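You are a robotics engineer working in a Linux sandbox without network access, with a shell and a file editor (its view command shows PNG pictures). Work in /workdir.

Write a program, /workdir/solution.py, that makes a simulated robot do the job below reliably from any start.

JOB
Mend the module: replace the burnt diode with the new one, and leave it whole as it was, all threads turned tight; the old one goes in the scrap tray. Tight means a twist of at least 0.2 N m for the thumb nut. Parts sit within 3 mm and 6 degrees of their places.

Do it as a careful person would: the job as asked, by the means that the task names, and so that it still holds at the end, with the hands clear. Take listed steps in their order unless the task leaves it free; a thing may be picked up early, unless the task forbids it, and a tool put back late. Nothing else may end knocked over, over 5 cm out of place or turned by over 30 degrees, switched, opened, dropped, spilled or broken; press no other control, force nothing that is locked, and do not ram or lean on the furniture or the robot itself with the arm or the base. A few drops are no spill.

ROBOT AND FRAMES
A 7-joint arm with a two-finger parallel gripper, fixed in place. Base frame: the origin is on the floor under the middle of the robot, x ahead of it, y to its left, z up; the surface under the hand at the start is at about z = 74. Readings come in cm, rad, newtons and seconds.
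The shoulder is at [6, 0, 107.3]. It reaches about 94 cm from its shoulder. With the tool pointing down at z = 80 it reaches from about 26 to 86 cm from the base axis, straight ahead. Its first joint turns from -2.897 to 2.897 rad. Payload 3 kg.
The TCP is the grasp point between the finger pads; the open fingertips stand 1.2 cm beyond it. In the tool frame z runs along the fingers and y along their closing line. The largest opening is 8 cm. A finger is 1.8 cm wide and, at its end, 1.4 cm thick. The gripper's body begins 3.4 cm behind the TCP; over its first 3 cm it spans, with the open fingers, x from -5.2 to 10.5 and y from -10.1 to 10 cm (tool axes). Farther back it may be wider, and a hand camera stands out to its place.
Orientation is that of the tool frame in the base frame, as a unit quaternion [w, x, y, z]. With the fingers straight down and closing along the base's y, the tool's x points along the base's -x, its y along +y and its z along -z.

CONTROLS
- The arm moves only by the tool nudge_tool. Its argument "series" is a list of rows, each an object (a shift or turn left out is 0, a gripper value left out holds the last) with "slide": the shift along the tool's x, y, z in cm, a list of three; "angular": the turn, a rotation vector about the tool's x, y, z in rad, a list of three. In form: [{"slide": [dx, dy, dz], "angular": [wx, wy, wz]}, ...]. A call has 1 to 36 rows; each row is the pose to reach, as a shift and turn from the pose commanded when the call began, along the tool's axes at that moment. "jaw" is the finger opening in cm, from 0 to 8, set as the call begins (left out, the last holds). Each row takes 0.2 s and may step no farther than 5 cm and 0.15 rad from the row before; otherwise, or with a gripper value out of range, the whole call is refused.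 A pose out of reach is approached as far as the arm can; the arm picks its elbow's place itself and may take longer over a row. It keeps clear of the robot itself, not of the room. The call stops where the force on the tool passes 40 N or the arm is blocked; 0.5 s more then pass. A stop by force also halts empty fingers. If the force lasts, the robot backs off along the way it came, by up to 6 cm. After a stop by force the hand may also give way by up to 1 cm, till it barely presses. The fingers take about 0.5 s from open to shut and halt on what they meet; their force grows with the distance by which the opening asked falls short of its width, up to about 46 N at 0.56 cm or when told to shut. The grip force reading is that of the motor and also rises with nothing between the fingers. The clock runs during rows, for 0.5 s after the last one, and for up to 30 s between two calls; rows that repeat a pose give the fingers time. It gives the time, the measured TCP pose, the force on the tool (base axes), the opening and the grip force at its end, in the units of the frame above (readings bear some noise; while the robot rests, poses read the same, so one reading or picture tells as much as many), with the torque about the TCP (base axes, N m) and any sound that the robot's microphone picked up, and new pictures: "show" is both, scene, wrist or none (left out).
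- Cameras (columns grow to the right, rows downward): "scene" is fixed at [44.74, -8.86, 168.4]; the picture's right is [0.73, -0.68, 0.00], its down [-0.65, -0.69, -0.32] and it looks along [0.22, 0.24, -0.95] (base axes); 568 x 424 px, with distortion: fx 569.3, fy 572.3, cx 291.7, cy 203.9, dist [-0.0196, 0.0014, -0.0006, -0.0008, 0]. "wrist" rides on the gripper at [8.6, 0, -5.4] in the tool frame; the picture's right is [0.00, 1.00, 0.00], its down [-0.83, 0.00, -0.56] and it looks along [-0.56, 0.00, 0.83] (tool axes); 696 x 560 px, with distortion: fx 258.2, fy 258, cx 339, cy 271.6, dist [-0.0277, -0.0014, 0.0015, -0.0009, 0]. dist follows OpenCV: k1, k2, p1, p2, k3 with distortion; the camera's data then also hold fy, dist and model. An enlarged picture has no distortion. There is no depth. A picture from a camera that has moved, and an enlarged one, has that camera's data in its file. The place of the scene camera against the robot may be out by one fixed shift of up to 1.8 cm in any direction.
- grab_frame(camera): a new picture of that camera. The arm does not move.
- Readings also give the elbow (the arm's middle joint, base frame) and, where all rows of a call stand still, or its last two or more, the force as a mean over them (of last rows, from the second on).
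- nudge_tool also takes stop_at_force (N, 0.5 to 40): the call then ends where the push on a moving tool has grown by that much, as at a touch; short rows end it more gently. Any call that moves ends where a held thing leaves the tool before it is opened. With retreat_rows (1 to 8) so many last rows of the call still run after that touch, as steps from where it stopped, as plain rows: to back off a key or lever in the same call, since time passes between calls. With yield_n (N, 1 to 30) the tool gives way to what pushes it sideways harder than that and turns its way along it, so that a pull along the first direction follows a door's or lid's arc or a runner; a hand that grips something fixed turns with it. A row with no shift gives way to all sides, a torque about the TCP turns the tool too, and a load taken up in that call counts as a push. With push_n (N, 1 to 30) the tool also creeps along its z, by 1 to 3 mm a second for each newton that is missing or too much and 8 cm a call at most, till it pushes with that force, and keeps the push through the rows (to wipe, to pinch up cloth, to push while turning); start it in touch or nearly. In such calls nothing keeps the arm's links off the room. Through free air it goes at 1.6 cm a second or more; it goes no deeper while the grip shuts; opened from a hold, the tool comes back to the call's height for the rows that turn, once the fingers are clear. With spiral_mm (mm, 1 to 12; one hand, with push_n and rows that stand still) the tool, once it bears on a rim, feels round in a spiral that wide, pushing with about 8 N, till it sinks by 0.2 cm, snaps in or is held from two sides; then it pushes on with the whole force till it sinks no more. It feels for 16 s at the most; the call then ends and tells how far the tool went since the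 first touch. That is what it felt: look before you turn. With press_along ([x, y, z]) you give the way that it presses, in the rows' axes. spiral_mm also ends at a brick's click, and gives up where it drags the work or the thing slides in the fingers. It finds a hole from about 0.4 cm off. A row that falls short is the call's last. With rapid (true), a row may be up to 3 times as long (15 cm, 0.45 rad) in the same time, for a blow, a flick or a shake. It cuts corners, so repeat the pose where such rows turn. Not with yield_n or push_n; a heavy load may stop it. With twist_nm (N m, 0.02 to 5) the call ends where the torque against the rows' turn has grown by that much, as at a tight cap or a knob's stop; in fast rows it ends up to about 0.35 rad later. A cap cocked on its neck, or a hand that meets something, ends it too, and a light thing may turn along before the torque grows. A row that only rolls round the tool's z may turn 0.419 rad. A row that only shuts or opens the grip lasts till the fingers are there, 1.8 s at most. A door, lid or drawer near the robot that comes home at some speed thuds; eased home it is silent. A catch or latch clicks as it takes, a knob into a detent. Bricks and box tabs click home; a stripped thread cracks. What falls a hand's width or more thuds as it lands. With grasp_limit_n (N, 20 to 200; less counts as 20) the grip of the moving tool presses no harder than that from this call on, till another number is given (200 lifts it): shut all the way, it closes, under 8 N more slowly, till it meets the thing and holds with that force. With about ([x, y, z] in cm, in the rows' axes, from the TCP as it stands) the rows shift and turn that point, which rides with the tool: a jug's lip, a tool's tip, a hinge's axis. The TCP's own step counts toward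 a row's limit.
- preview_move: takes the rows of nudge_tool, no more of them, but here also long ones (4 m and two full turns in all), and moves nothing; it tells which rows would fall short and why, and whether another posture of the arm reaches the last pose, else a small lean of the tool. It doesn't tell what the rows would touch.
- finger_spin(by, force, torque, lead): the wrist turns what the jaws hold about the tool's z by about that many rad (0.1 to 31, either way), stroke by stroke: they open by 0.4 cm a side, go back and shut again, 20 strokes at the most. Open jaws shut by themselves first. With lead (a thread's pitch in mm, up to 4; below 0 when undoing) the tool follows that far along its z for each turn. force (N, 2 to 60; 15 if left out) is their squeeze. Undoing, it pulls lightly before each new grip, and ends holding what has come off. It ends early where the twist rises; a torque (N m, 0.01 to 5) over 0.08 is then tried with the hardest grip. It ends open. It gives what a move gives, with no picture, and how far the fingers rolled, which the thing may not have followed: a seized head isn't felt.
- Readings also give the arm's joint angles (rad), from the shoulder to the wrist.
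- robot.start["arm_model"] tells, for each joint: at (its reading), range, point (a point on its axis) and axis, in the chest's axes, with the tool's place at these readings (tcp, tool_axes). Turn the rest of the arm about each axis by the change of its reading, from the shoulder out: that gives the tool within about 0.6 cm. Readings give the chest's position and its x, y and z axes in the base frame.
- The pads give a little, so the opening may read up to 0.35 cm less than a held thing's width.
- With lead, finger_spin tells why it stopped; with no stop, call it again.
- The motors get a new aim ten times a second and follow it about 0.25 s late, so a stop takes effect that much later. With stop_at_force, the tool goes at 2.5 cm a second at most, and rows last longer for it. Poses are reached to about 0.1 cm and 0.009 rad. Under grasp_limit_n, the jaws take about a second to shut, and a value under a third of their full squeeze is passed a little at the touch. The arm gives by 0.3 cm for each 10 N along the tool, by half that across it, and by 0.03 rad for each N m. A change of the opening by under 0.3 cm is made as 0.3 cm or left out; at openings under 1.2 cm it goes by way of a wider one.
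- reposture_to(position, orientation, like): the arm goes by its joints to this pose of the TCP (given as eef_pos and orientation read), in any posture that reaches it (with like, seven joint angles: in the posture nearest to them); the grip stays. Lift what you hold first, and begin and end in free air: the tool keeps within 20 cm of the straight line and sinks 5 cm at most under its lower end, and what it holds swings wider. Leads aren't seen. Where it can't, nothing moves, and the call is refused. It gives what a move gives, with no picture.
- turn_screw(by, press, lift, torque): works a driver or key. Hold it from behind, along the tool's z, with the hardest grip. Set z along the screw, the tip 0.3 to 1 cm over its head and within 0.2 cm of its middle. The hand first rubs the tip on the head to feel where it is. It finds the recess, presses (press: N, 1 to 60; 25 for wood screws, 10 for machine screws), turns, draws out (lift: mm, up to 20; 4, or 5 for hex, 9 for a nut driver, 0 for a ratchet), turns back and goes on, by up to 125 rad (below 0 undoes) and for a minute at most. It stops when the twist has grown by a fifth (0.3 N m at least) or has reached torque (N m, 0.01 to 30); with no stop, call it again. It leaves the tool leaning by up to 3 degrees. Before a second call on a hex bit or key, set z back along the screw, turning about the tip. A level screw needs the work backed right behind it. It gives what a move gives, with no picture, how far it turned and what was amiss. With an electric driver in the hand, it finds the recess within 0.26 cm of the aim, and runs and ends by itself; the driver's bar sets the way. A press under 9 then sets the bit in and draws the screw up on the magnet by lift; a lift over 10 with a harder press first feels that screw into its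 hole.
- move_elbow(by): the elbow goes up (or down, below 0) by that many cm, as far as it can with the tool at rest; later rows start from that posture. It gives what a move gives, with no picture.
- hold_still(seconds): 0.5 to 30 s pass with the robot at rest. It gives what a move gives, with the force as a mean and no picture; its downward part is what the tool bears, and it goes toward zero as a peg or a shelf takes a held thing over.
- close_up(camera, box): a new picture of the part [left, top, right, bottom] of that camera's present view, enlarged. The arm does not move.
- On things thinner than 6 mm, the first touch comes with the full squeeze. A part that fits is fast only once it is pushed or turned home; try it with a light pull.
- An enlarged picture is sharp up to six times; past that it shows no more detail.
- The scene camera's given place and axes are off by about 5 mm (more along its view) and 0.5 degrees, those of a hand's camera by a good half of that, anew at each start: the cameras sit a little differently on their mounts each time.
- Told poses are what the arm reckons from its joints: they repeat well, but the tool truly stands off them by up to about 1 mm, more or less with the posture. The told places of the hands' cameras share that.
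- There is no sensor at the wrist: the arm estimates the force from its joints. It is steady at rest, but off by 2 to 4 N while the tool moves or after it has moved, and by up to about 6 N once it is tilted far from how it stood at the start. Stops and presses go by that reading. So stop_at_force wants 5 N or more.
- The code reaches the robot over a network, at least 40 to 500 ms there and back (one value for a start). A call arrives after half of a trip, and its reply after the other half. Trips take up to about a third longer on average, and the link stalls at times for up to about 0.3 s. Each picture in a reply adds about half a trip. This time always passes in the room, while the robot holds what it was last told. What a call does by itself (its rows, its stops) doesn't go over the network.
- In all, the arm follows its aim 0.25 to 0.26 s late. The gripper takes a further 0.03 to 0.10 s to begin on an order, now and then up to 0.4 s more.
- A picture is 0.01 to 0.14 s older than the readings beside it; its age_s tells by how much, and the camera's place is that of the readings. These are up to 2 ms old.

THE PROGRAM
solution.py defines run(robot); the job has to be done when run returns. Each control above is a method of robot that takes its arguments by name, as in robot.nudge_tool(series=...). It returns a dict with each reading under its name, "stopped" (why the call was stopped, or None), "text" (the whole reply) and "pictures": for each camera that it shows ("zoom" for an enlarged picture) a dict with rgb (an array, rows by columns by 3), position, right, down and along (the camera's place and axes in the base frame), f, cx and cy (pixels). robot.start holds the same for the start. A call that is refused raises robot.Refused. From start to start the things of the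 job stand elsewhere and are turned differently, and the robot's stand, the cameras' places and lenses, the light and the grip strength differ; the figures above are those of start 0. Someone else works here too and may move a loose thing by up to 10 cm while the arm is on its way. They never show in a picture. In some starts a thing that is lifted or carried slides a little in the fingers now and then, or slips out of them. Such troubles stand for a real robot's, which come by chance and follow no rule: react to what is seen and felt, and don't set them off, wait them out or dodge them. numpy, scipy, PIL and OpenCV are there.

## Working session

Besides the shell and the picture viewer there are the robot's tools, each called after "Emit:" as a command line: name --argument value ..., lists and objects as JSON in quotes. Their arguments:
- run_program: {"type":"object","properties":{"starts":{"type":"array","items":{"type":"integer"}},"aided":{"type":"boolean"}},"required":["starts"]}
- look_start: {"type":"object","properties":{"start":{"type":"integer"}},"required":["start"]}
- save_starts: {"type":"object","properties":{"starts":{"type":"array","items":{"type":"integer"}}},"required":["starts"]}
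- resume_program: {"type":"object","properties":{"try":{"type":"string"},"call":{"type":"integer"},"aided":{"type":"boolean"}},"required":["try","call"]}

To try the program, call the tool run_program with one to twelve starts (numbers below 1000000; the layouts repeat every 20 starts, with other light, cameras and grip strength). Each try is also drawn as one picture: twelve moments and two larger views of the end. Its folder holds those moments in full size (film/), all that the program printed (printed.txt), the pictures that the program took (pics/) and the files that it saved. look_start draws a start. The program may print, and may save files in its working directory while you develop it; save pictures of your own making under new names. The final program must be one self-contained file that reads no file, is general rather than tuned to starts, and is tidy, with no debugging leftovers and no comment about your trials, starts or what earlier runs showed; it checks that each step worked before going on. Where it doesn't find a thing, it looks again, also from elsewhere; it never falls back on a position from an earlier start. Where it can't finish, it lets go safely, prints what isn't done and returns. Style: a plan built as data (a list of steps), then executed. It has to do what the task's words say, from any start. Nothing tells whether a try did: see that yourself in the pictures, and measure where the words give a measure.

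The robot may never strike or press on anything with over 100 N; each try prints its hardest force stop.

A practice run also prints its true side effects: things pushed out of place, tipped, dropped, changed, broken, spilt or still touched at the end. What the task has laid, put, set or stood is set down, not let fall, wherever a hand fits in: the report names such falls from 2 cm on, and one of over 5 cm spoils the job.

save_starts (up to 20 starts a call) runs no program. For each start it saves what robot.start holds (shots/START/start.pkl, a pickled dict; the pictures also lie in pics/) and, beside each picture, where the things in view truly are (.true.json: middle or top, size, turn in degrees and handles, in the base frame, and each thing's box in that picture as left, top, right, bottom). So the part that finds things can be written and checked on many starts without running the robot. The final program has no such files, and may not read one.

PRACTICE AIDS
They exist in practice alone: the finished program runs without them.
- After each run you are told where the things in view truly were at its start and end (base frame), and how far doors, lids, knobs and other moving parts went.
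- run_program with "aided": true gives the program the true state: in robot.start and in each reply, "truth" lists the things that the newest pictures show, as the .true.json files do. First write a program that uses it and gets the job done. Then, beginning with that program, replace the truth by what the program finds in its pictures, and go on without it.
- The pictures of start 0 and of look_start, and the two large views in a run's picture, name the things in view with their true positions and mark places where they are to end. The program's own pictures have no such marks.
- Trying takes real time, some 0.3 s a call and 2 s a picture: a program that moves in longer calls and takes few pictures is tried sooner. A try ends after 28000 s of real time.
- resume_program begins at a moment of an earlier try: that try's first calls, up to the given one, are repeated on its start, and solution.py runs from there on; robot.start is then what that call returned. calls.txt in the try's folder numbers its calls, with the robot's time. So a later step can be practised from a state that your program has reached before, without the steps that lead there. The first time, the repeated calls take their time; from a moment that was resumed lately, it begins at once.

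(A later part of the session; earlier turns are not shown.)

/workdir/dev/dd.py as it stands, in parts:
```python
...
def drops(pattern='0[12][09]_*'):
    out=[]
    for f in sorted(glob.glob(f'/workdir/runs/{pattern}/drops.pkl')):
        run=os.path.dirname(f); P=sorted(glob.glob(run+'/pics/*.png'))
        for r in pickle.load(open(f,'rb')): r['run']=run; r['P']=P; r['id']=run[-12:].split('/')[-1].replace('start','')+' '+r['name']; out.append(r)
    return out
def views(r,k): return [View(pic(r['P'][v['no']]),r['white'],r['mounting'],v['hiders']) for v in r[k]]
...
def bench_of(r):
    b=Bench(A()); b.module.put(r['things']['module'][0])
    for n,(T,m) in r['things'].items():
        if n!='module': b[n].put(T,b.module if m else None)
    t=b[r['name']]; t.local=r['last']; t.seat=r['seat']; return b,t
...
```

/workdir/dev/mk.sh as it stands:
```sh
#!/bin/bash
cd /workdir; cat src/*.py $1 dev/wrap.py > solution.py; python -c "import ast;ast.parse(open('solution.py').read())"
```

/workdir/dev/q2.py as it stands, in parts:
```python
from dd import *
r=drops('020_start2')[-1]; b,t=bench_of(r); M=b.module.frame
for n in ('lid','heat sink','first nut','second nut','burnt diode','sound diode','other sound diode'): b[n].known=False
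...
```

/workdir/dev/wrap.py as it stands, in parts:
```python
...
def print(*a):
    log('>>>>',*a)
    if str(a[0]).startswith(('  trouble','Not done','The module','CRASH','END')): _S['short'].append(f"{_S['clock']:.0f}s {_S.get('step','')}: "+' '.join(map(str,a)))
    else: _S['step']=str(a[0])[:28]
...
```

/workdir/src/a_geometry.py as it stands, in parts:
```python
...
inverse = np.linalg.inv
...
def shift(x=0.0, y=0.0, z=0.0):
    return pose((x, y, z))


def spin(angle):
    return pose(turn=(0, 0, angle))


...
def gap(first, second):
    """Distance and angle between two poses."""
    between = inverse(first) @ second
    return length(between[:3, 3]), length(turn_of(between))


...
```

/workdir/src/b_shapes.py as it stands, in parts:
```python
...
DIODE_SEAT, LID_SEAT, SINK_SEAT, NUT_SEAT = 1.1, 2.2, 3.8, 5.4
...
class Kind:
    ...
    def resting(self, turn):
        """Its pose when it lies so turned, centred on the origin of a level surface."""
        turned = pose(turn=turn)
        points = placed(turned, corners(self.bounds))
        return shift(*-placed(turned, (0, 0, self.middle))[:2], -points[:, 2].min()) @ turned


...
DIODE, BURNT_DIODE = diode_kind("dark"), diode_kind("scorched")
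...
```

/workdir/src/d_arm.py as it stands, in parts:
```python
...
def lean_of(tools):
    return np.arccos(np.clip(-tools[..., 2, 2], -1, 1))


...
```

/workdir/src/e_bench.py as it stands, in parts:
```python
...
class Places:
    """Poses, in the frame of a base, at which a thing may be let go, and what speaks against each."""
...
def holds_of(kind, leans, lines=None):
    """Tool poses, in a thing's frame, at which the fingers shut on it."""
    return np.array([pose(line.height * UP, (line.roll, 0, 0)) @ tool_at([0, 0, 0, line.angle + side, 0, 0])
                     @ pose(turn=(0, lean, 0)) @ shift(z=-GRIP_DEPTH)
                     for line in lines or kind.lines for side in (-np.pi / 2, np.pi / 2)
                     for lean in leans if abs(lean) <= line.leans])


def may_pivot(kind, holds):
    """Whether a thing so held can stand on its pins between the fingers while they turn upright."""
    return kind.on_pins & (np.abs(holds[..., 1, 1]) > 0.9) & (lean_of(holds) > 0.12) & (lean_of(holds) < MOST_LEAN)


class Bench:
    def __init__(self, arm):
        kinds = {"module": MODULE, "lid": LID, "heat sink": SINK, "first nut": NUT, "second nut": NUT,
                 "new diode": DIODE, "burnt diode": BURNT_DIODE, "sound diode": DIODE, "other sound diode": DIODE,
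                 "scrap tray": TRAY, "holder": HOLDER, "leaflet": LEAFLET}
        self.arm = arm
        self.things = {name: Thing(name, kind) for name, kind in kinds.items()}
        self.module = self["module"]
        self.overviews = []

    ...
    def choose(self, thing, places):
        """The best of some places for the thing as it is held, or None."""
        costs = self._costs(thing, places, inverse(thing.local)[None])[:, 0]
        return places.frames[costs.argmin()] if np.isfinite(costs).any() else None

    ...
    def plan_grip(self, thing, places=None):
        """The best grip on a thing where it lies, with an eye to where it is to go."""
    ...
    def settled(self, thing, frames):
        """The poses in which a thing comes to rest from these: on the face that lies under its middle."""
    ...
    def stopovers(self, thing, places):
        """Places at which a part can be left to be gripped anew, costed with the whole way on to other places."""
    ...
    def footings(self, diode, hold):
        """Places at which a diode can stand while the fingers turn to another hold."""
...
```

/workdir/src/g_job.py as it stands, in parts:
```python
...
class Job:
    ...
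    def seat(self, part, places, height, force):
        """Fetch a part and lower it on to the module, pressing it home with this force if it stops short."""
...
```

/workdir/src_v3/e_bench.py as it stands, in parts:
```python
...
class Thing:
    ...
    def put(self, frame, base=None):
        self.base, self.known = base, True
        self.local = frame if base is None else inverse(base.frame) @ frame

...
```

```bash
cd /workdir; export OMP_NUM_THREADS=1 OPENBLAS_NUM_THREADS=1; cat dev/wrap.py; cat dev/dd.py | head -60; cat dev/show.sh
```

```text
# ======================= development wrapper =======================
import sys as _sys, time as _time, pickle as _pickle, traceback as _tb
np.set_printoptions(precision=2, suppress=True, linewidth=220)
_LOG=[]; _S=dict(clock=0,truth={},pics=0,calls=[],short=[],job=None,n=0)
def log(*a): _LOG.append(f"[{_S['clock']:6.1f} #{_S['n']}] "+' '.join(str(x) for x in a))
def print(*a):
    log('>>>>',*a)
    if str(a[0]).startswith(('  trouble','Not done','The module','CRASH','END')): _S['short'].append(f"{_S['clock']:.0f}s {_S.get('step','')}: "+' '.join(map(str,a)))
    else: _S['step']=str(a[0])[:28]
def _who(k=2):
    f=_sys._getframe(k); out=[]
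    while f and len(out)<3:
        if f.f_code.co_name[0]!='<': out.append(f.f_code.co_name)
        f=f.f_back
    return '<'.join(out)
def _six(T): return np.r_[T[:3,3],np.degrees(turn_of(T))]
_fp=fit_pose
def fit_pose(views,shape,guess,spread,hiders=(),pivot=None):
    t=_time.process_time(); T,s=_fp(views,shape,guess,spread,hiders,pivot)
    P=shift(*guess[:3,3]) if pivot is None else pivot
    log('fit',_who(),'pic',[getattr(v,'no',None) for v in views],f'share {s:.2f} change',_six(inverse(P)@T@inverse(guess)@P),f'{_time.process_time()-t:.1f}s'); return T,s
_sc=search_colours
def search_colours(views,shape,place,spread,lying=np.eye(4),trials=1000):
    T,s=_sc(views,shape,place,spread,lying,trials)
    if s>0.3: log('   colours',_who(),[getattr(v,'no',None) for v in views],f'{s:.2f}',_six(T))
    return T,s
_vi=View.__init__
def _vinit(self,picture,*a,**k): _vi(self,picture,*a,**k); self.no=picture.get('no')
View.__init__=_vinit
_NAMES={'module':'upturned module','lid':'diode box lid','first nut':'thumb nut','second nut':'thumb nut','new diode':'diode','holder':'diode holder'}
_put=Thing.put
def _tput(self,frame,base=None):
    _put(self,frame,base); c=placed(frame,(0,0,3.15) if self.name=='module' else self.kind.bounds.mean(0))
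    ts=_S['truth'].get(_NAMES.get(self.name,self.name),[]); out=''
    if ts:
        t=min(ts,key=lambda t:length(c-t['centre'])); out=f"err {c-t['centre']} yaw {np.degrees(wrapped(yaw_of(frame)-np.radians(t['yaw']))):.1f} tilt {t['tilt']}"
    log('  put',self.name,_who(),'hand' if base is not None else '',_six(frame),out)
Thing.put=_tput
class _Rec:
    def __init__(s,r):
        s.r=r; s.Refused=r.Refused; s.start=r.start; s.note('start',{},r.start)
    def note(s,name,kw,rep):
        _S['clock']=rep.get('clock',_S['clock'])
        for cam,p in rep.get('pictures',{}).items(): p['no']=_S['pics']; _S['pics']+=1
        if rep.get('truth'):
            _S['truth']={}
            for t in rep['truth']:
                if 'centre' in t: _S['truth'].setdefault(t['name'],[]).append(t)
        _S['calls'].append((name,kw,{**rep,'pictures':{c:{k:v for k,v in p.items() if k!='rgb'} for c,p in rep.get('pictures',{}).items()}}))
        if name not in('start','grab_frame','close_up'):
            extra=rep['text'].split('chest axes')[-1].split('\n',1)[1:]
            extra=[l for l in ''.join(extra).split('\n') if l and not l.startswith('stops so far')]
            log('    ',name[:6],_who(5),len(kw.get('series',[])),{k:v for k,v in kw.items() if k!='series'},np.array(rep['eef_pos']),'F',rep['wrist_force'],'w',rep['grip_width'],rep['finger_force'],'q7',rep['joint angles'][6],*[e[:110] for e in extra])
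            _S['last']=len(_LOG)-1
    def __getattr__(s,name):
        def call(**kw):
            _S['n']+=1
            if _S['n']>1500: raise SystemError('too many calls')
            rep=getattr(s.r,name)(**kw); s.note(name,kw,rep); return rep
        return call
_ord=Arm._order
def _order(self,control,aim=None,**k):
    r=_ord(self,control,aim,**k)
    if aim is not None and length((self.frame-aim)[:3,3])>0.17: _LOG[_S['last']]+=f" MISS {(self.frame-aim)[:3,3]}"
    return r
Arm._order=_order
_ji=Job.__init__
def _jinit(self,robot): _ji(self,robot); _S['job']=self
Job.__init__=_jinit
_run=run
def run(robot,folder='.'):
    try: _run(_Rec(robot))
    except Exception: print('CRASH',_tb.format_exc()[-900:])
    finally:
        j=_S['job']
        if j: log('mounting',_six(j.eyes.mounting),j.eyes.white)
        print('END',f'cpu {_time.process_time():.0f}s')
        open(folder+'/log.txt','w').write('\n'.join(_LOG)+'\n'); _pickle.dump(_S['calls'],open(folder+'/calls.pkl','wb'))
        _sys.stdout.write('\n'.join(_S['short'])[-2200:]+'\n')
import sys; sys.path.insert(0,'/workdir/dev')
from dl import *
def drops(pattern='0[12][09]_*'):
    out=[]
    for f in sorted(glob.glob(f'/workdir/runs/{pattern}/drops.pkl')):
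        run=os.path.dirname(f); P=sorted(glob.glob(run+'/pics/*.png'))
        for r in pickle.load(open(f,'rb')): r['run']=run; r['P']=P; r['id']=run[-12:].split('/')[-1].replace('start','')+' '+r['name']; out.append(r)
    return out
def views(r,k): return [View(pic(r['P'][v['no']]),r['white'],r['mounting'],v['hiders']) for v in r[k]]
class A: frame=np.eye(4); opening=8
def bench_of(r):
    b=Bench(A()); b.module.put(r['things']['module'][0])
    for n,(T,m) in r['things'].items():
        if n!='module': b[n].put(T,b.module if m else None)
    t=b[r['name']]; t.local=r['last']; t.seat=r['seat']; return b,t
if __name__=='__main__':
    D=drops('020*'); ims=[]
    for r in D:
        im=cv2.imread(r['P'][r[sys.argv[1]][0]['no']]); im=(255*(im/255)**0.75).astype(np.uint8); cv2.putText(im,r['id'],(5,35),0,1.2,(0,0,255),3); ims.append(im)
    tile(ims,6,0.36)
#!/bin/bash
# show.sh folder from to n
sed -n "/$2/,/$3/p" $( [ -d runs/$1 ] && echo runs/$1 || echo dev/fk/$1 )/log.txt | sed 's/nudge_ _send<//; s/follow<//; s/<attempt//; s/the force on the tool changed by as much as was asked.*/touch/; s/  */ /g' | cut -c1-${5:-200} | awk '/fit check_in_hand/{c++; if(c%3!=1 && SH=="") next} {print}' SH=$SH | head -${4:-80}
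```

```bash
cd /workdir; export OMP_NUM_THREADS=1 OPENBLAS_NUM_THREADS=1; cat dev/fake.py
```

```text
"""crude offline stand-in: python fake.py seed [fault=step:kind ...]"""
import sys, os
sys.path.insert(0,'/workdir/dev')
from dl import *
G={}; exec(compile(source()+open('/workdir/dev/wrap.py').read(),'sol','exec'),G)
def boxf(b,col):
    out=[]
    for ax in range(3):
        for sd in (0,1):
            a,c=(ax+1)%3,(ax+2)%3; q=np.zeros((4,3)); q[:,ax]=b[sd,ax]; q[:,a]=b[[0,1,1,0],a]; q[:,c]=b[[0,0,1,1],c]
            out.append((q if sd else q[::-1],col))
    return out
def disc(r,z,col,x=0,y=0,n=20,up=True):
    a=np.arange(n)*2*np.pi/n; q=np.c_[x+r*np.cos(a),y+r*np.sin(a),np.full(n,z)]; return [(q if up else q[::-1],col)]
def cyl(r,z0,z1,col,x=0,y=0,n=12):
    t=disc(r,z1,col,x,y,n)[0][0]; b=t*[1,1,0]+[0,0,z0]
    return [(t,col),(b[::-1],col)]+[(np.array([b[i],b[(i+1)%n],t[(i+1)%n],t[i]]),col) for i in range(n)]
DK,GO,PA,TA,ME=(42,42,42),(170,125,35),(180,180,175),(130,100,72),(130,133,136)
def dio(col): return boxf(block(1.4,1.2,.9,2.7,-.2),col)+boxf(block(.4,1.2,.9,2.7,.7),(135,135,135))+cyl(.15,0,.9,(190,150,90),-.45,n=8)+cyl(.15,0,.9,(190,150,90),.45,n=8)
MESH={'module':boxf(BACK_SHEET,PA)+flat(boxf(w,(140,142,145)) for w in walls(FRAME,BACK_SHEET))+boxf(block(13.58,5.58,.6,1.0),(25,25,25))+flat(boxf(w,DK) for w in walls(BOX_BASE,block(13,5,0,1)))+boxf(SOCKET_STRIP,(65,68,70))+flat(cyl(.3,3.8,6.15,ME,x)+cyl(.2,6.15,6.3,(170,170,170),x)+cyl(.6,1,3.8,DK,x) for x in STUDS),
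 'lid':boxf(LID.bounds,DK)+[(np.array([(-2,-1.64,3.205),(2,-1.64,3.205),(0,1.78,3.205)]),(190,150,20))]+flat(disc(.38,3.205,(90,70,50),x) for x in STUDS),
 'heat sink':flat(boxf(b,ME) for b in SINK.shape.boxes)+flat(disc(.38,.305,(80,60,40),x) for x in STUDS),
 'nut':cyl(1.32,.5,1.5,GO,n=24)+cyl(.8,0,.5,(150,110,30),n=24)+disc(.32,1.505,(70,40,10))+disc(.32,-.005,(70,40,10),up=False),
 'diode':dio(DK),'burnt diode':dio((85,48,32)),
 'scrap tray':flat(boxf(b,(190,150,20)) for b in TRAY.solids),'holder':boxf(HOLDER.bounds,(60,100,170)),
 'leaflet':[(np.array([(-21,0,0),(21,0,0),(21,14,26),(-21,14,26.)]),PA)],
 'table':boxf(block(130,62,-2,0,x=18,y=14),TA)}
KIND={'module':MODULE,'lid':LID,'heat sink':SINK,'nut':NUT,'diode':DIODE,'burnt diode':BURNT_DIODE,'scrap tray':TRAY,'holder':HOLDER,'leaflet':LEAFLET}
def render(cam,f,cx,cy,size,items):
    W,H=size; im=np.zeros((H,W,3),np.float32)+(50,60,85); zb=np.full((H,W),1e9,np.float32); B=inverse(cam)
    for T,mesh in items:
        L=B@T
        for q,col in mesh:
            p=q@L[:3,:3].T+L[:3,3]; n=np.cross(p[1]-p[0],p[2]-p[1]); n/=length(n); d=n@p[0]
            if d>=0 or p[:,2].max()<1: continue
            if p[:,2].min()<1:
                o=[]
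                for a,b in zip(p,np.roll(p,-1,0)):
                    if a[2]>=1: o.append(a)
                    if (a[2]>=1)!=(b[2]>=1): o.append(a+(b-a)*(1-a[2])/(b[2]-a[2]))
                p=np.array(o)
            px=p[:,:2]/p[:,2:]*f+(cx,cy); x0,y0=np.clip(px.min(0)-1,0,size).astype(int); x1,y1=np.clip(px.max(0)+2,0,size).astype(int)
            if x1<=x0 or y1<=y0: continue
            X,Y=np.meshgrid(np.arange(x0,x1,dtype=np.float32),np.arange(y0,y1,dtype=np.float32),sparse=True); m=np.ones((y1-y0,x1-x0),bool)
            for a,b in zip(px,np.roll(px,-1,0)): m&=(b[0]-a[0])*(Y-a[1])-(b[1]-a[1])*(X-a[0])<=0
            z=d/(n[0]*(X-cx)/f+n[1]*(Y-cy)/f+n[2]+1e-12); m&=z<zb[y0:y1,x0:x1]; zb[y0:y1,x0:x1][m]=z[m]
            wn=cam[:3,:3]@n; im[y0:y1,x0:x1][m]=np.array(col)*(0.68+0.32*wn[2]+0.1*wn[0]+0.05*wn[1])
    return np.clip(cv2.GaussianBlur(im,(0,0),.7)+np.random.normal(0,1.2,(H,W,1)),0,255).astype(np.uint8)
class Fake:
    class Refused(Exception): pass
    def __init__(s,seed,faults=()):
        r=s.rng=np.random.default_rng(seed); s.faults=list(faults); s.clock=0; s.notes=[]; s.pics=[]
        d=pickle.load(open(f'/workdir/shots/{seed%20}/start.pkl','rb')); s.scene=d['pictures']['scene']
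        tr={t['name']:t for t in json.load(open(f'/workdir/shots/{seed%20}/pics/000_scene.true.json'))['things'] if 'centre' in t}
        m=tr['upturned module']; M=tp(*m['centre'][:2],m['yaw']); di=tr['diode']; s.T={}
        def add(n,k,T): s.T[n]=Thing(n,KIND[k],None,T,True); s.T[n].mesh=MESH[k]
        add('module','module',M); s.table=M
        s.way=spin(np.pi*r.integers(2)); s.slot=r.integers(3)
        s.seats={'lid':shift(z=LID_SEAT),'heat sink':shift(z=SINK_SEAT)}
        for n,T in s.seats.items(): add(n,n,M@T)
        for i,x in enumerate(STUDS): add(f'nut{i}','nut',M@shift(x,0,NUT_SEAT))
        for i,x in enumerate(SOCKETS): add('burnt' if i==s.slot else f'd{i}','burnt diode' if i==s.slot else 'diode',M@shift(x,0,DIODE_SEAT)@s.way)
        add('new','diode',tp(*di['centre'][:2],di['yaw'] if seed<20 else r.uniform(0,360)))
        add('scrap tray','scrap tray',M@shift(27,r.uniform(-3,8)))
        for _ in range(50):
            add('holder','holder',M@shift(-23,r.uniform(-1,10)))
            if length(s.T['holder'].middle-s.T['new'].middle)>7: break
        for _ in range(200):
            add('leaflet','leaflet',M@shift(r.uniform(-12,15),r.uniform(21,30))@spin(r.uniform(-.2,.2)))
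            p=placed(inverse(s.T['leaflet'].frame),s.T['new'].middle)
            if p[1]<-7 or p[0]<-28: break
        s.tool=s.cmd=pose(d['eef_pos'])@DOWNWARD; s.w=8; s.held=None; s.thread={'nut0':0.,'nut1':0.}
        s.on=np.eye(4); s.on[:3,:3]=Rotation.from_matrix(np.array([[0,1,0],[-.829,0,-.559],[-.559,0,.829]]).T).as_matrix(); s.on[:3,3]=(8.6,0,-5.4)
        s.mount=pose(r.normal(0,.15,3),r.normal(0,.003,3)); s.smount=pose(r.normal(0,.7,3),r.normal(0,.005,3))
        s.start=s.reply(); s.start['pictures']={c:s.shot(c) for c in('scene','wrist')}
    def shot(s,c,box=None):
        items=[(t.frame,t.mesh) for t in s.T.values()]+[(s.table,MESH['table']),(s.tool,flat(boxf(b,(35,35,35) if i<2 else (140,150,155)) for i,b in enumerate(finger_boxes(s.w)))+boxf(grown(PALM,-.15),(150,150,155)))]
        if c=='scene': told=View(s.scene).told; f,cx,cy,size,mt=s.scene['f'],s.scene['cx'],s.scene['cy'],(568,424),s.smount
        else: told=s.tool@s.on; f,cx,cy,size,mt=258,339,271.6,(696,560),s.mount
        if box: k=696/(box[2]-box[0]); f,cx,cy=f*k,(cx-box[0])*k,(cy-box[1])*k
        p=dict(rgb=render(told@mt,f,cx,cy,size,items),position=told[:3,3],right=told[:3,0],down=told[:3,1],along=told[:3,2],f=f,cx=cx,cy=cy); s.pics.append(p['rgb']); return p
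    def truth(s):
        nm=lambda n,t:{'module':'upturned module','lid':'diode box lid','burnt':'burnt diode','holder':'diode holder'}.get(n,'thumb nut' if t.kind is NUT else 'diode' if t.kind is DIODE else n)
        return [dict(name=nm(n,t),centre=placed(t.frame,(0,0,3.15) if n=='module' else t.kind.bounds.mean(0)),yaw=np.degrees(yaw_of(t.frame)),tilt=round(np.degrees(np.arccos(np.clip(t.frame[2,2],-1,1))))) for n,t in s.T.items()]
    def reply(s,stopped=None,text=''):
        q=Rotation.from_matrix(s.tool[:3,:3]).as_quat(); s.clock+=.8
        return {'eef_pos':s.tool[:3,3].round(2).tolist(),'orientation':[q[3],*q[:3]],'grip_width':round(s.w,2),'finger_force':0,'wrist_force':[],'joint angles':[0]*6+[round(posture(s.tool)[2]+ROLL_MIDDLE,2)],'stopped':stopped,'text':'chest axes\n'+text+(stopped or ''),'clock':s.clock,'pictures':{}}
    def grab_frame(s,camera): return {'pictures':{camera:s.shot(camera)},'truth':s.truth()}
    def close_up(s,camera,box):
        assert 0<=box[0]<box[2]<=696 and 0<=box[1]<box[3]<=560,box
        return {'pictures':{'zoom':s.shot(camera,box)},'truth':s.truth()}
    def note(s,*a):
        m=f"{s.clock:.0f}s "+' '.join(map(str,a))
        if not s.notes or s.notes[-1].split(' ',1)[1]!=m.split(' ',1)[1]: s.notes.append(m); G['log']('!!!!',*a)
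    def others(s,t): return [o for o in s.T.values() if o is not t]
    def gap_below(s,t,pushed=False):
        L=inverse(s.T['module'].frame)@t.frame; z=L[2,3]
        if L[2,2]>.99:
            if t.name in s.seats and max(min(length(placed(L,(x,0,0))[:2]-(u,0)) for u in STUDS) for x in STUDS)<.18: return z-s.seats[t.name][2,3]
            if t.kind is NUT and min(length(L[:2,3]-(u,0)) for u in STUDS)<.14: return z-NUT_FREE
            if t.name in('new','burnt') and length(L[:2,3]-(SOCKETS[s.slot],0))<.3 and abs(L[1,0])<.1: return z-(DIODE_SEAT if pushed or z<1.9 else 2.0)
        pts=surface(grown(t.kind.bounds,-.001),.5)
        return Relief(s.others(t),-0.1).room(t.frame[None],pts)[0]
    def drop(s,t,wild=False,opening=8):
        if wild:
            rest=t.kind.rests[s.rng.integers(len(t.kind.rests)) if wild is True else int(wild)]
            for _ in range(100):
                t.local=shift(*t.middle[:2]+s.rng.normal(0,1,2),90)@spin(yaw_of(t.frame)+s.rng.normal(0,.15 if len(t.kind.rests)==1 else 2))@t.kind.resting(rest)
                lv=Relief(s.others(t),1.0).at(placed(t.frame,surface(t.kind.bounds,.7)))
                if np.ptp(lv)<.01: break
        elif t.kind.on_pins and t.frame[2,2]>.85 and not (t.frame[2,3]>74.9 and t.frame[2,3]<76.3):
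            if opening<2.0: t.local=stood_up(t.frame)
            else:
                sg=s.rng.choice([-1,1]); t.local=stood_up(t.frame)@shift(0,-sg*2,1)@t.kind.resting((sg*np.pi/2,0,0)); s.note('toppled',t.name); t.local=shift(z=-s.gap_below(t))@t.local; return
        else:
            class B: standing=lambda *a:[]
            T=Bench.settled(B(),t,[t.frame])[0]; a=gap(T,t.frame)[1]; T[2,3]+=t.frame[2,3]-T[2,3] if a<.02 else placed(t.frame,corners(t.kind.bounds))[:,2].min()-74; t.local=T
            if a>.1: s.note('settled',t.name,round(a,2),'tilt',round(tilt_of(T),2))
        g=s.gap_below(t); t.local=shift(z=-g)@t.local
        if g>.8: s.note('fell',t.name,round(g,1),G['_six'](t.frame))
    def jaw(s,w):
        if s.held and w>s.w:
            t=s.held; s.held=None
            if t.name not in s.thread: s.drop(t,opening=w)
        if not s.held and w<s.w:
            for t in s.T.values():
                L=inverse(s.tool)@t.frame; c=placed(L,(0,0,t.kind.middle))
                if t.kind.lines and abs(c[0])<1.1+.4*t.kind.bounds[1,0] and abs(c[1])<s.w/2 and -.6<c[2]<2:
                    axs=[((L@pose(turn=(l.roll,0,0))@spin(l.angle+u))[:3,0],l.width) for l in t.kind.lines for u in (np.arange(0,3.14,.01) if t.kind is NUT else [0])]
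                    ax,wd=max(axs,key=lambda g:abs(g[0][1]))
                    if w>=wd: continue
                    if t.name not in s.thread and t.name not in('burnt',):
                        ax=ax*np.sign(ax[1]); L=shift(c[0],0,c[2])@pose(turn=np.cross(ax,(0,1,0)))@shift(*-c)@L; t.local=s.tool@L
                    s.held,s.L,s.w=t,L,wd-.07; s.lifted=0; return
        if not s.held: s.w=w
    def step(s,T,guard):
        st,bend,roll=posture(T)
        if st>71.9 or (abs(roll)>2.9 and st>66) or bend<-.6: s.note('short',st,bend,roll); return 'short'
        old=s.tool; t=s.held; turn=wrapped(stance_of(T)[3]-stance_of(old)[3]) 
        if t and t.name not in s.thread and t.kind is NUT and turn<-.01 and abs(s.gap_below(t))<.12 and abs(t.frame[2,3]-80)<.15: s.thread[t.name]=40.; s.snap(t)
        if t and t.name in s.thread:
            s.thread[t.name]=max(0,s.thread[t.name]+turn); s.snap(t); s.tool=T
            if length((placed(T,(0,0,.8))-t.middle)[:2])>.4: s.note('dragging nut')
            return
        s.tool=T
        if t:
            t.local=T@s.L; L=inverse(s.T['module'].frame)@t.frame
            g=s.gap_below(t)
            if g<-.05 and T[2,3]<old[2,3]-1e-4 and (guard or g<-.25):
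                s.tool=shift(z=-g)@T; t.local=s.tool@s.L
                if not guard: s.note('rammed with',t.name,round(g,2))
                return 'stopped: force'
            s.lifted+=length(T[:3,3]-old[:3,3])
            for f in s.faults:
                if f[1]==t.name and f[0] in('slip','slide') and s.lifted>float(f[2]):
                    s.faults.remove(f); s.note('FAULT',f)
                    if f[0]=='slip': s.held=None; s.w=0; s.drop(t,f[3] if len(f)>3 else True); return 'stopped: the held thing left the tool'
                    s.L=shift(.3,0,.8+.3)@pose(turn=(0,float(f[3]),0))@shift(z=-.8)@s.L; t.local=T@s.L; break
        for f in s.faults:
            if f[0]=='move' and s.clock>float(f[2]) and length(s.T[f[1]].middle-T[:3,3])<float(f[3]):
                s.faults.remove(f); o=s.T[f[1]]; s.note('FAULT',f); keep=o.frame
                for _ in range(200):
                    D=shift(*s.rng.uniform(-7,7,2)); o.local=D@keep; pts=placed(o.frame,surface(o.kind.bounds,1))
                    if f[1]=='module' or (Relief(s.others(o),1.5).at(pts).max()==TABLE and length((o.middle-SHOULDER)[:2])<86): break
                if f[1]=='module':
                    for x in s.others(o):
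                        if (np.abs(placed(inverse(keep),x.middle)[:2])<(17,12)).all() and x is not s.held: x.local=D@x.local
                break
        near=[o for o in s.T.values() if o is not t and not (o.kind.lines and length(o.middle-T[:3,3])<1.2+o.kind.middle*0+4 and abs(placed(inverse(T),o.middle)[1])<.6 and abs(placed(inverse(T),o.middle)[0])<1.5+4*np.sin(lean_of(T)))]
        s.k=getattr(s,'k',0)+1
        if T[2,3]<100 and (guard or s.k%2):
            r=Relief(near,-0.1).room(T[None],hand_points(s.w))[0]
            if r<-.05:
                if not guard: s.note('hand collides',T[:3,3].round(0))
                else: s.tool=old; return 'stopped: force'
    def snap(s,t):
        M=s.T['module'].frame; u=min(STUDS,key=lambda u:length(placed(M,(u,0,6))-t.frame[:3,3])); t.local=M@shift(u,0,NUT_SEAT+min(s.thread[t.name],41)*.1/6.283)
    def nudge_tool(s,series,jaw=None,stop_at_force=None,push_n=None,**kw):
        if not 1<=len(series)<=36: raise s.Refused('rows')
        P=[pose(r.get('slide',(0,0,0)),r.get('angular',(0,0,0))) for r in series]
        for a,b in zip([np.eye(4)]+P,P):
            d,an=gap(a,b); pure=length(turn_of(inverse(a)@b)[:2])<1e-6
            if d>5 or an>(.419 if pure and d<.05 else .15): raise s.Refused(f'step {d} {an}')
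        if jaw is not None: assert 0<=jaw<=8; s.jaw(jaw)
        if push_n:
            if s.held: g=s.gap_below(s.held,push_n>15); s.tool=shift(z=-g)@s.tool; s.held.local=s.tool@s.L
            s.cmd=s.tool; return s.reply('stopped: sank')
        base=s.cmd
        for p in P:
            s.clock+=.2; why=s.step(base@p,stop_at_force)
            if why: s.cmd=s.tool; return s.reply(None if why=='short' else why)
        s.cmd=base@P[-1]; return s.reply()
    def finger_spin(s,by,**kw):
        s.jaw(0); t=s.held; s.clock+=20; text=''
        if t and t.name in s.thread:
            a=np.clip(s.thread[t.name]-by,0,42); s.tool=shift(z=(a-s.thread[t.name])*.1/6.283)@s.tool; s.thread[t.name]=a; s.snap(t); s.cmd=s.tool
            if a>=42: del s.thread[t.name]; s.L=inverse(s.tool)@t.frame; return s.reply(text='stopped: it has come off its thread and is still held')
            if a<=0: text='stopped: the twist at the wrist rose to the torque asked for'
        s.jaw(3.9); return s.reply(text=text)
    def verdict(s):
        M=s.T['module'].frame; bad=[]
        for n,T in {**s.seats,'new':shift(SOCKETS[s.slot],0,DIODE_SEAT)@s.way}.items():
            d,a=gap(M@T,s.T[n].frame)
            if d>.3 or a>.1: bad.append((n,round(d,2),round(a,2)))
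        if s.thread!={'nut0':0,'nut1':0}: bad.append(s.thread)
        if (np.abs(placed(inverse(s.T['scrap tray'].frame),s.T['burnt'].middle))>(5,4,3)).any(): bad.append('burnt')
        return bad or 'OK'
if __name__=='__main__':
    seed=int(sys.argv[1]); f=Fake(seed,[a.split(':') for a in sys.argv[2:]]); out=f'/workdir/dev/fk/{seed}'; os.makedirs(out,exist_ok=True)
    G['run'](f,out); print('seed',seed,f.verdict(),f.notes[:14]); pickle.dump([cv2.imencode('.jpg',p[...,::-1])[1] for p in f.pics],open(out+'/pics.pkl','wb'))
```

```bash
cd /workdir; export OMP_NUM_THREADS=1 OPENBLAS_NUM_THREADS=1; cat > dev/q3.py <<'E'
from dd import *
r=drops('020_start2')[-1]; b,t=bench_of(r); M=b.module.frame
for n in ('lid','heat sink','first nut','second nut','burnt diode','sound diode','other sound diode'): b[n].known=False
b.overviews=views(r,"wide"); t.seat=shift(0,0,DIODE_SEAT); P=Places(b.module,t.seat[None],most_lean=.25)
rng=np.random.default_rng(int(sys.argv[1]))
for rest in DIODE.rests[1:]:
  for k in range(2):
    x,y=[(-11,-5),(12,5),(-22,-8),(0,-16)][rng.integers(4)]; z=.6 if abs(x)<16 and abs(y)<11 else 0
    t.put(M@shift(x,y,z)@spin(rng.uniform(0,6.3))@DIODE.resting(rest)); out=[]; t0=time.time()
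    for i in range(7):
        g=b.plan_grip(t,P); b.arm.frame=g.tool; t.put(t.frame,b.arm)
        out.append(f"[w{g.width} lean {np.degrees(lean_of(g.hold)):.0f} c{g.cost:.1f}]")
        if b.choose(t,P) is not None: out.append('SEAT'); break
        if may_pivot(t.kind,inverse(t.local)):
            hold=min(holds_of(DIODE,[0.0],[DIODE.lines[0]]),key=lambda hold: gap(hold,inverse(t.local))[1])
            out.append('PIVOT' if b.choose(t,b.footings(t,hold)) is not None else 'NOFOOT'); break
        goal=b.choose(t,b.stopovers(t,P))
        if goal is None: out.append('NONE'); break
        t.put(b.settled(t,[goal])[0]); out.append(str(np.round(goal[2,:3],1)))
    print(np.round(rest,1),(x,y),*out,f'{time.time()-t0:.0f}s')
E
python dev/q3.py 0
```

```text
[1.6 0.  0. ] (0, -16) [w1.8 lean 125 c4.5] [ 0.   0.3 -0.9] [w1.2 lean 150 c5.1] [ 0.9  0.  -0.4] [w1.2 lean 55 c3.8] PIVOT 10s
[1.6 0.  0. ] (-22, -8) [w1.8 lean 115 c3.5] [ 0.   0.3 -0.9] [w1.2 lean 145 c4.4] [ 0.9  0.  -0.4] [w1.2 lean 55 c4.3] PIVOT 9s
[-1.6  0.   0. ] (-11, -5) [w1.8 lean 115 c4.4] [ 0.  -0.3 -0.9] [w1.2 lean 145 c4.4] [-0.9  0.  -0.4] [w1.2 lean 55 c4.3] PIVOT 9s
[-1.6  0.   0. ] (-11, -5) [w1.8 lean 115 c3.6] [ 0.  -0.3 -0.9] [w1.2 lean 145 c4.4] [-0.9  0.  -0.4] [w1.2 lean 55 c4.3] PIVOT 8s
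[3.1 0.  0. ] (-22, -8) [w1.2 lean 155 c3.2] [ 0.9  0.  -0.4] [w1.2 lean 55 c4.6] PIVOT 5s
[3.1 0.  0. ] (-22, -8) [w1.2 lean 155 c3.3] [-0.9  0.  -0.4] [w1.2 lean 55 c4.6] PIVOT 5s
[0.  1.6 0. ] (-22, -8) [w1.2 lean 55 c5.0] PIVOT 0s
[0.  1.6 0. ] (0, -16) [w1.2 lean 90 c0.5] [-1.  0.  0.] [w1.2 lean 40 c4.2] PIVOT 5s
[ 0.  -1.6  0. ] (12, 5) [w1.2 lean 85 c0.8] [1. 0. 0.] [w1.2 lean 55 c3.2] PIVOT 4s
[ 0.  -1.6  0. ] (0, -16) [w1.2 lean 90 c0.7] [1. 0. 0.] [w1.2 lean 40 c4.2] PIVOT 5s
```

```bash
cd /workdir; export OMP_NUM_THREADS=1 OPENBLAS_NUM_THREADS=1; (time python dev/fake.py 1 slip:new:5:1 | tail -20) 2>&1 | cut -c1-600 & (python dev/fake.py 2 "slip:heat sink:8:1" slip:burnt:12 | tail -20 | cut -c1-600) ; wait; dev/show.sh 1 "plug in" "put the heat" 400 | grep -E "put new|!!!!|>>>>" | head -50
```

```text
292s take off the heat sink:   trouble: it slipped out of the fingers
374s put the burnt diode in the s:   trouble: it slipped out of the fingers
789s screw the first thumb nut on: The module is mended.
792s screw the first thumb nut on: END cpu 48s
seed 2 [('heat sink', np.float64(0.0), np.float64(3.14))] ["291s FAULT ['slip', 'heat sink', '8', '1']", '291s fell heat sink 15.4 [42.77 47.47 76.1  88.61 18.52 18.52]', '332s settled heat sink 1.15 tilt 0.0', "373s FAULT ['slip', 'burnt', '12']", '373s fell burnt 15.4 [41.52 47.64 75.2  49.37 93.8  93.8 ]']
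367s plug in the new diode:   trouble: it slipped out of the fingers
862s screw the first thumb nut on: The module is mended.
865s screw the first thumb nut on: END cpu 66s
seed 1 OK ['333s toppled burnt', "366s FAULT ['slip', 'new', '5', '1']", '366s fell new 16.0 [  6.47  62.51  74.6   64.7  -75.99 -75.99]', '407s settled new 0.34 tilt 3.14', '451s settled new 0.38 tilt 1.57']

real	1m6.469s
user	1m4.554s
sys	0m1.420s
[ 351.0 #139] >>>> plug in the new diode
[ 358.0 #143] put new diode check<pick<bring [ 0.9 63.3 74. 0. 0. -70.93] err [ 0. -0. 0.] yaw 0.1 tilt 0
[ 363.6 #146] put new diode seize<pick<bring hand [ 0.9 63.3 74. 0. -0. -70.93] err [ 0. -0. 0.] yaw 0.1 tilt 0
[ 365.8 #148] !!!! FAULT ['slip', 'new', '5', '1']
[ 365.8 #148] !!!! fell new 16.0 [ 6.47 62.51 74.6 64.7 -75.99 -75.99]
[ 367.2 #148] >>>> trouble: it slipped out of the fingers
[ 367.2 #148] put new diode lose<recover [ 4.76 62.82 76.61 0. -0. -67.59] err [ 3.86 -0.48 2.61] yaw 3.4 tilt 0
[ 384.4 #158] put new diode note<_identify<find [ 6.47 62.51 74.6 64.77 -75.89 -75.89] err [-0. -0. 0.] yaw 0.1 tilt 90
[ 391.2 #162] put new diode check<pick<bring [ 6.49 62.52 74.6 64.74 -75.93 -75.93] err [0.01 0. 0. ] yaw 0.1 tilt 90
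[ 397.0 #165] put new diode seize<pick<bring hand [ 6.49 62.52 74.6 64.74 -75.93 -75.93] err [0.01 0. 0. ] yaw 0.1 tilt 90
[ 402.6 #168] put new diode check_in_hand<hover<set_down hand [ 12.76 67.93 79.99 103.5 -129.99 -22.79] err [0. 0. 0.06] yaw -0.0 tilt 160
[ 407.0 #170] put new diode leave<set_down<bring [ 12.11 68.08 76.7 -112.16 140.79 -0. ] err [-0.21 0.05 -3.31] yaw 0.0 tilt 160
[ 407.0 #171] !!!! settled new 0.34 tilt 3.14
[ 427.0 #180] put new diode note<_identify<find [ 12.11 68.07 76.7 -112.49 140.52 -0. ] err [-0. -0. 0.] yaw 0.2 tilt 180
[ 433.6 #184] put new diode check<pick<bring [ 12.11 68.06 76.7 -112.39 140.6 -0. ] err [-0. -0.01 0. ] yaw 0.2 tilt 180
[ 439.4 #187] put new diode seize<pick<bring hand [ 12.1 68.06 76.7 -112.39 140.6 -0. ] err [-0. -0.01 0. ] yaw 0.2 tilt 180
[ 447.0 #190] put new diode check_in_hand<hover<set_down hand [ 25.65 55.36 79.71 -140.11 -21.07 -94.77] err [0.02 0.01 0.09] yaw 0.0 tilt 112
[ 451.4 #192] put new diode leave<set_down<bring [ 25.5 55.32 75.5 -118.09 -17.74 -118.09] err [-0.04 -0.01 -3.63] yaw 145.7 tilt 112
[ 451.4 #193] !!!! settled new 0.38 tilt 1.57
[ 472.4 #202] put new diode note<_identify<find [ 25.48 55.31 75.5 -118.14 -17.65 -118.14] err [-0. -0.01 0. ] yaw 22.4 tilt 90
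[ 479.0 #206] put new diode check<pick<bring [ 25.48 55.31 75.5 -118.05 -17.8 -118.05] err [-0. -0. 0.] yaw 22.5 tilt 90
[ 484.6 #209] put new diode seize<pick<bring hand [ 25.48 55.31 75.5 -118.05 -17.8 -118.05] err [-0. 0. 0.] yaw 161.4 tilt 90
[ 491.6 #212] put new diode check_in_hand<hover<set_down hand [ 26.41 65.03 78.84 -33.68 -85.55 -33.58] err [ 0.04 -0.03 0.04] yaw 37.8 tilt 90
[ 496.2 #214] put new diode leave<set_down<bring [ 26.37 65.06 75.5 -33.56 -85.39 -33.56] err [ 0. -0. -3.3] yaw -101.0 tilt 90
[ 505.0 #220] put new diode check<pick<bring [ 26.33 65.09 75.5 -33.54 -85.39 -33.54] err [-0. -0. 0.] yaw 39.5 tilt 90
[ 510.8 #223] put new diode seize<pick<bring hand [ 26.33 65.09 75.5 -33.54 -85.39 -33.54] err [-0. -0.01 0. ] yaw 44.7 tilt 90
[ 518.4 #226] put new diode check_in_hand<hover<pivot hand [ 12.08 68.06 77. 0.19 0.05 -132.89] err [-0.03 -0.02 -0. ] yaw 0.0 tilt 0
[ 522.6 #228] put new diode pivot<bring<seat [ 12.11 68.08 74. -0. -0. -132.92] err [ 0. 0. -3.] yaw -0.0 tilt 0
[ 527.4 #231] put new diode seize<pivot<bring hand [ 12.11 68.08 74. 0. 0. -132.92] err [ 0. -0. -3.] yaw -0.0 tilt 0
[ 533.6 #234] put new diode check_in_hand<hover<bring hand [ 33.3 59.3 81.13 0.05 0.12 -42.89] err [ 0.03 -0.03 0.03] yaw 0.0 tilt 0
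[ 548.6 #243] >>>> put the heat sink back
```

```bash
cd /workdir; export OMP_NUM_THREADS=1 OPENBLAS_NUM_THREADS=1; dev/mk.sh; (python dev/q3.py 1 & python dev/q3.py 2; wait) | cut -c1-260
```

```text
[1.6 0.  0. ] (12, 5) [w1.8 lean 120 c4.8] [ 0.   0.3 -0.9] [w1.2 lean 140 c4.7] [ 0.9  0.  -0.4] [w1.2 lean 90 c1.1] [1. 0. 0.] [w1.2 lean 40 c5.7] PIVOT 14s
[1.6 0.  0. ] (-22, -8) [w1.8 lean 115 c3.8] [ 0.   0.3 -0.9] [w1.2 lean 145 c4.4] [ 0.9  0.  -0.4] [w1.2 lean 55 c4.3] PIVOT 10s
[-1.6  0.   0. ] (0, -16) [w1.8 lean 110 c3.3] [ 0.  -0.3 -0.9] [w1.2 lean 150 c5.1] [-0.9  0.  -0.4] [w1.2 lean 40 c4.2] PIVOT 9s
[-1.6  0.   0. ] (0, -16) [w1.8 lean 110 c2.9] [ 0.  -0.3 -0.9] [w1.2 lean 150 c5.1] [-0.9  0.  -0.4] [w1.2 lean 40 c4.2] PIVOT 9s
[3.1 0.  0. ] (12, 5) [w1.2 lean 160 c2.7] [-0.9  0.  -0.4] [w1.2 lean 85 c0.8] [-1.  0.  0.] [w1.2 lean 40 c5.7] PIVOT 8s
[3.1 0.  0. ] (0, -16) [w1.2 lean 150 c5.5] [ 0.9  0.  -0.4] [w1.2 lean 40 c4.2] PIVOT 5s
[0.  1.6 0. ] (-11, -5) [w1.2 lean 55 c4.9] PIVOT 0s
[0.  1.6 0. ] (-11, -5) [w1.2 lean 55 c6.2] PIVOT 0s
[ 0.  -1.6  0. ] (0, -16) [w1.2 lean 90 c0.6] [1. 0. 0.] [w1.2 lean 40 c4.2] PIVOT 4s
[ 0.  -1.6  0. ] (12, 5) [w1.2 lean 100 c1.9] [1. 0. 0.] [w1.2 lean 55 c3.2] PIVOT 4s
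[1.6 0.  0. ] (0, -16) [w1.8 lean 120 c5.9] [ 0.   0.3 -0.9] [w1.2 lean 145 c4.6] [ 0.9  0.  -0.4] [w1.2 lean 55 c4.3] PIVOT 10s
[1.6 0.  0. ] (12, 5) [w1.8 lean 125 c4.3] [ 0.   0.3 -0.9] [w1.2 lean 155 c3.9] [-0.9  0.  -0.4] [w1.2 lean 90 c2.4] [-1.  0.  0.] [w1.2 lean 55 c3.2] PIVOT 14s
[-1.6  0.   0. ] (12, 5) [w1.8 lean 130 c5.6] [ 0.  -0.3 -0.9] [w1.2 lean 155 c3.2] [ 0.9  0.  -0.4] [w1.2 lean 90 c2.4] [1. 0. 0.] [w1.2 lean 55 c3.2] PIVOT 14s
[-1.6  0.   0. ] (-11, -5) [w1.8 lean 135 c5.2] [ 0.  -0.3 -0.9] [w1.2 lean 135 c4.4] [ 0.9  0.  -0.4] [w1.2 lean 85 c0.9] [1. 0. 0.] [w1.2 lean 40 c4.8] PIVOT 12s
[3.1 0.  0. ] (0, -16) [w1.2 lean 150 c5.4] [-0.9  0.  -0.4] [w1.2 lean 40 c4.2] PIVOT 5s
[3.1 0.  0. ] (-11, -5) [w1.2 lean 155 c3.0] [-0.9  0.  -0.4] [w1.2 lean 85 c1.9] [-1.  0.  0.] [w1.2 lean 40 c4.8] PIVOT 8s
[0.  1.6 0. ] (-11, -5) [w1.2 lean 85 c1.2] [-1.  0.  0.] [w1.2 lean 40 c4.8] PIVOT 4s
[0.  1.6 0. ] (-22, -8) [w1.2 lean 90 c1.0] [-1.  0.  0.] [w1.2 lean 40 c4.8] PIVOT 4s
[ 0.  -1.6  0. ] (-22, -8) [w1.2 lean 90 c0.9] [1. 0. 0.] [w1.2 lean 40 c4.8] PIVOT 4s
[ 0.  -1.6  0. ] (12, 5) [w1.2 lean 85 c1.3] [1. 0. 0.] [w1.2 lean 55 c3.2] PIVOT 4s
```

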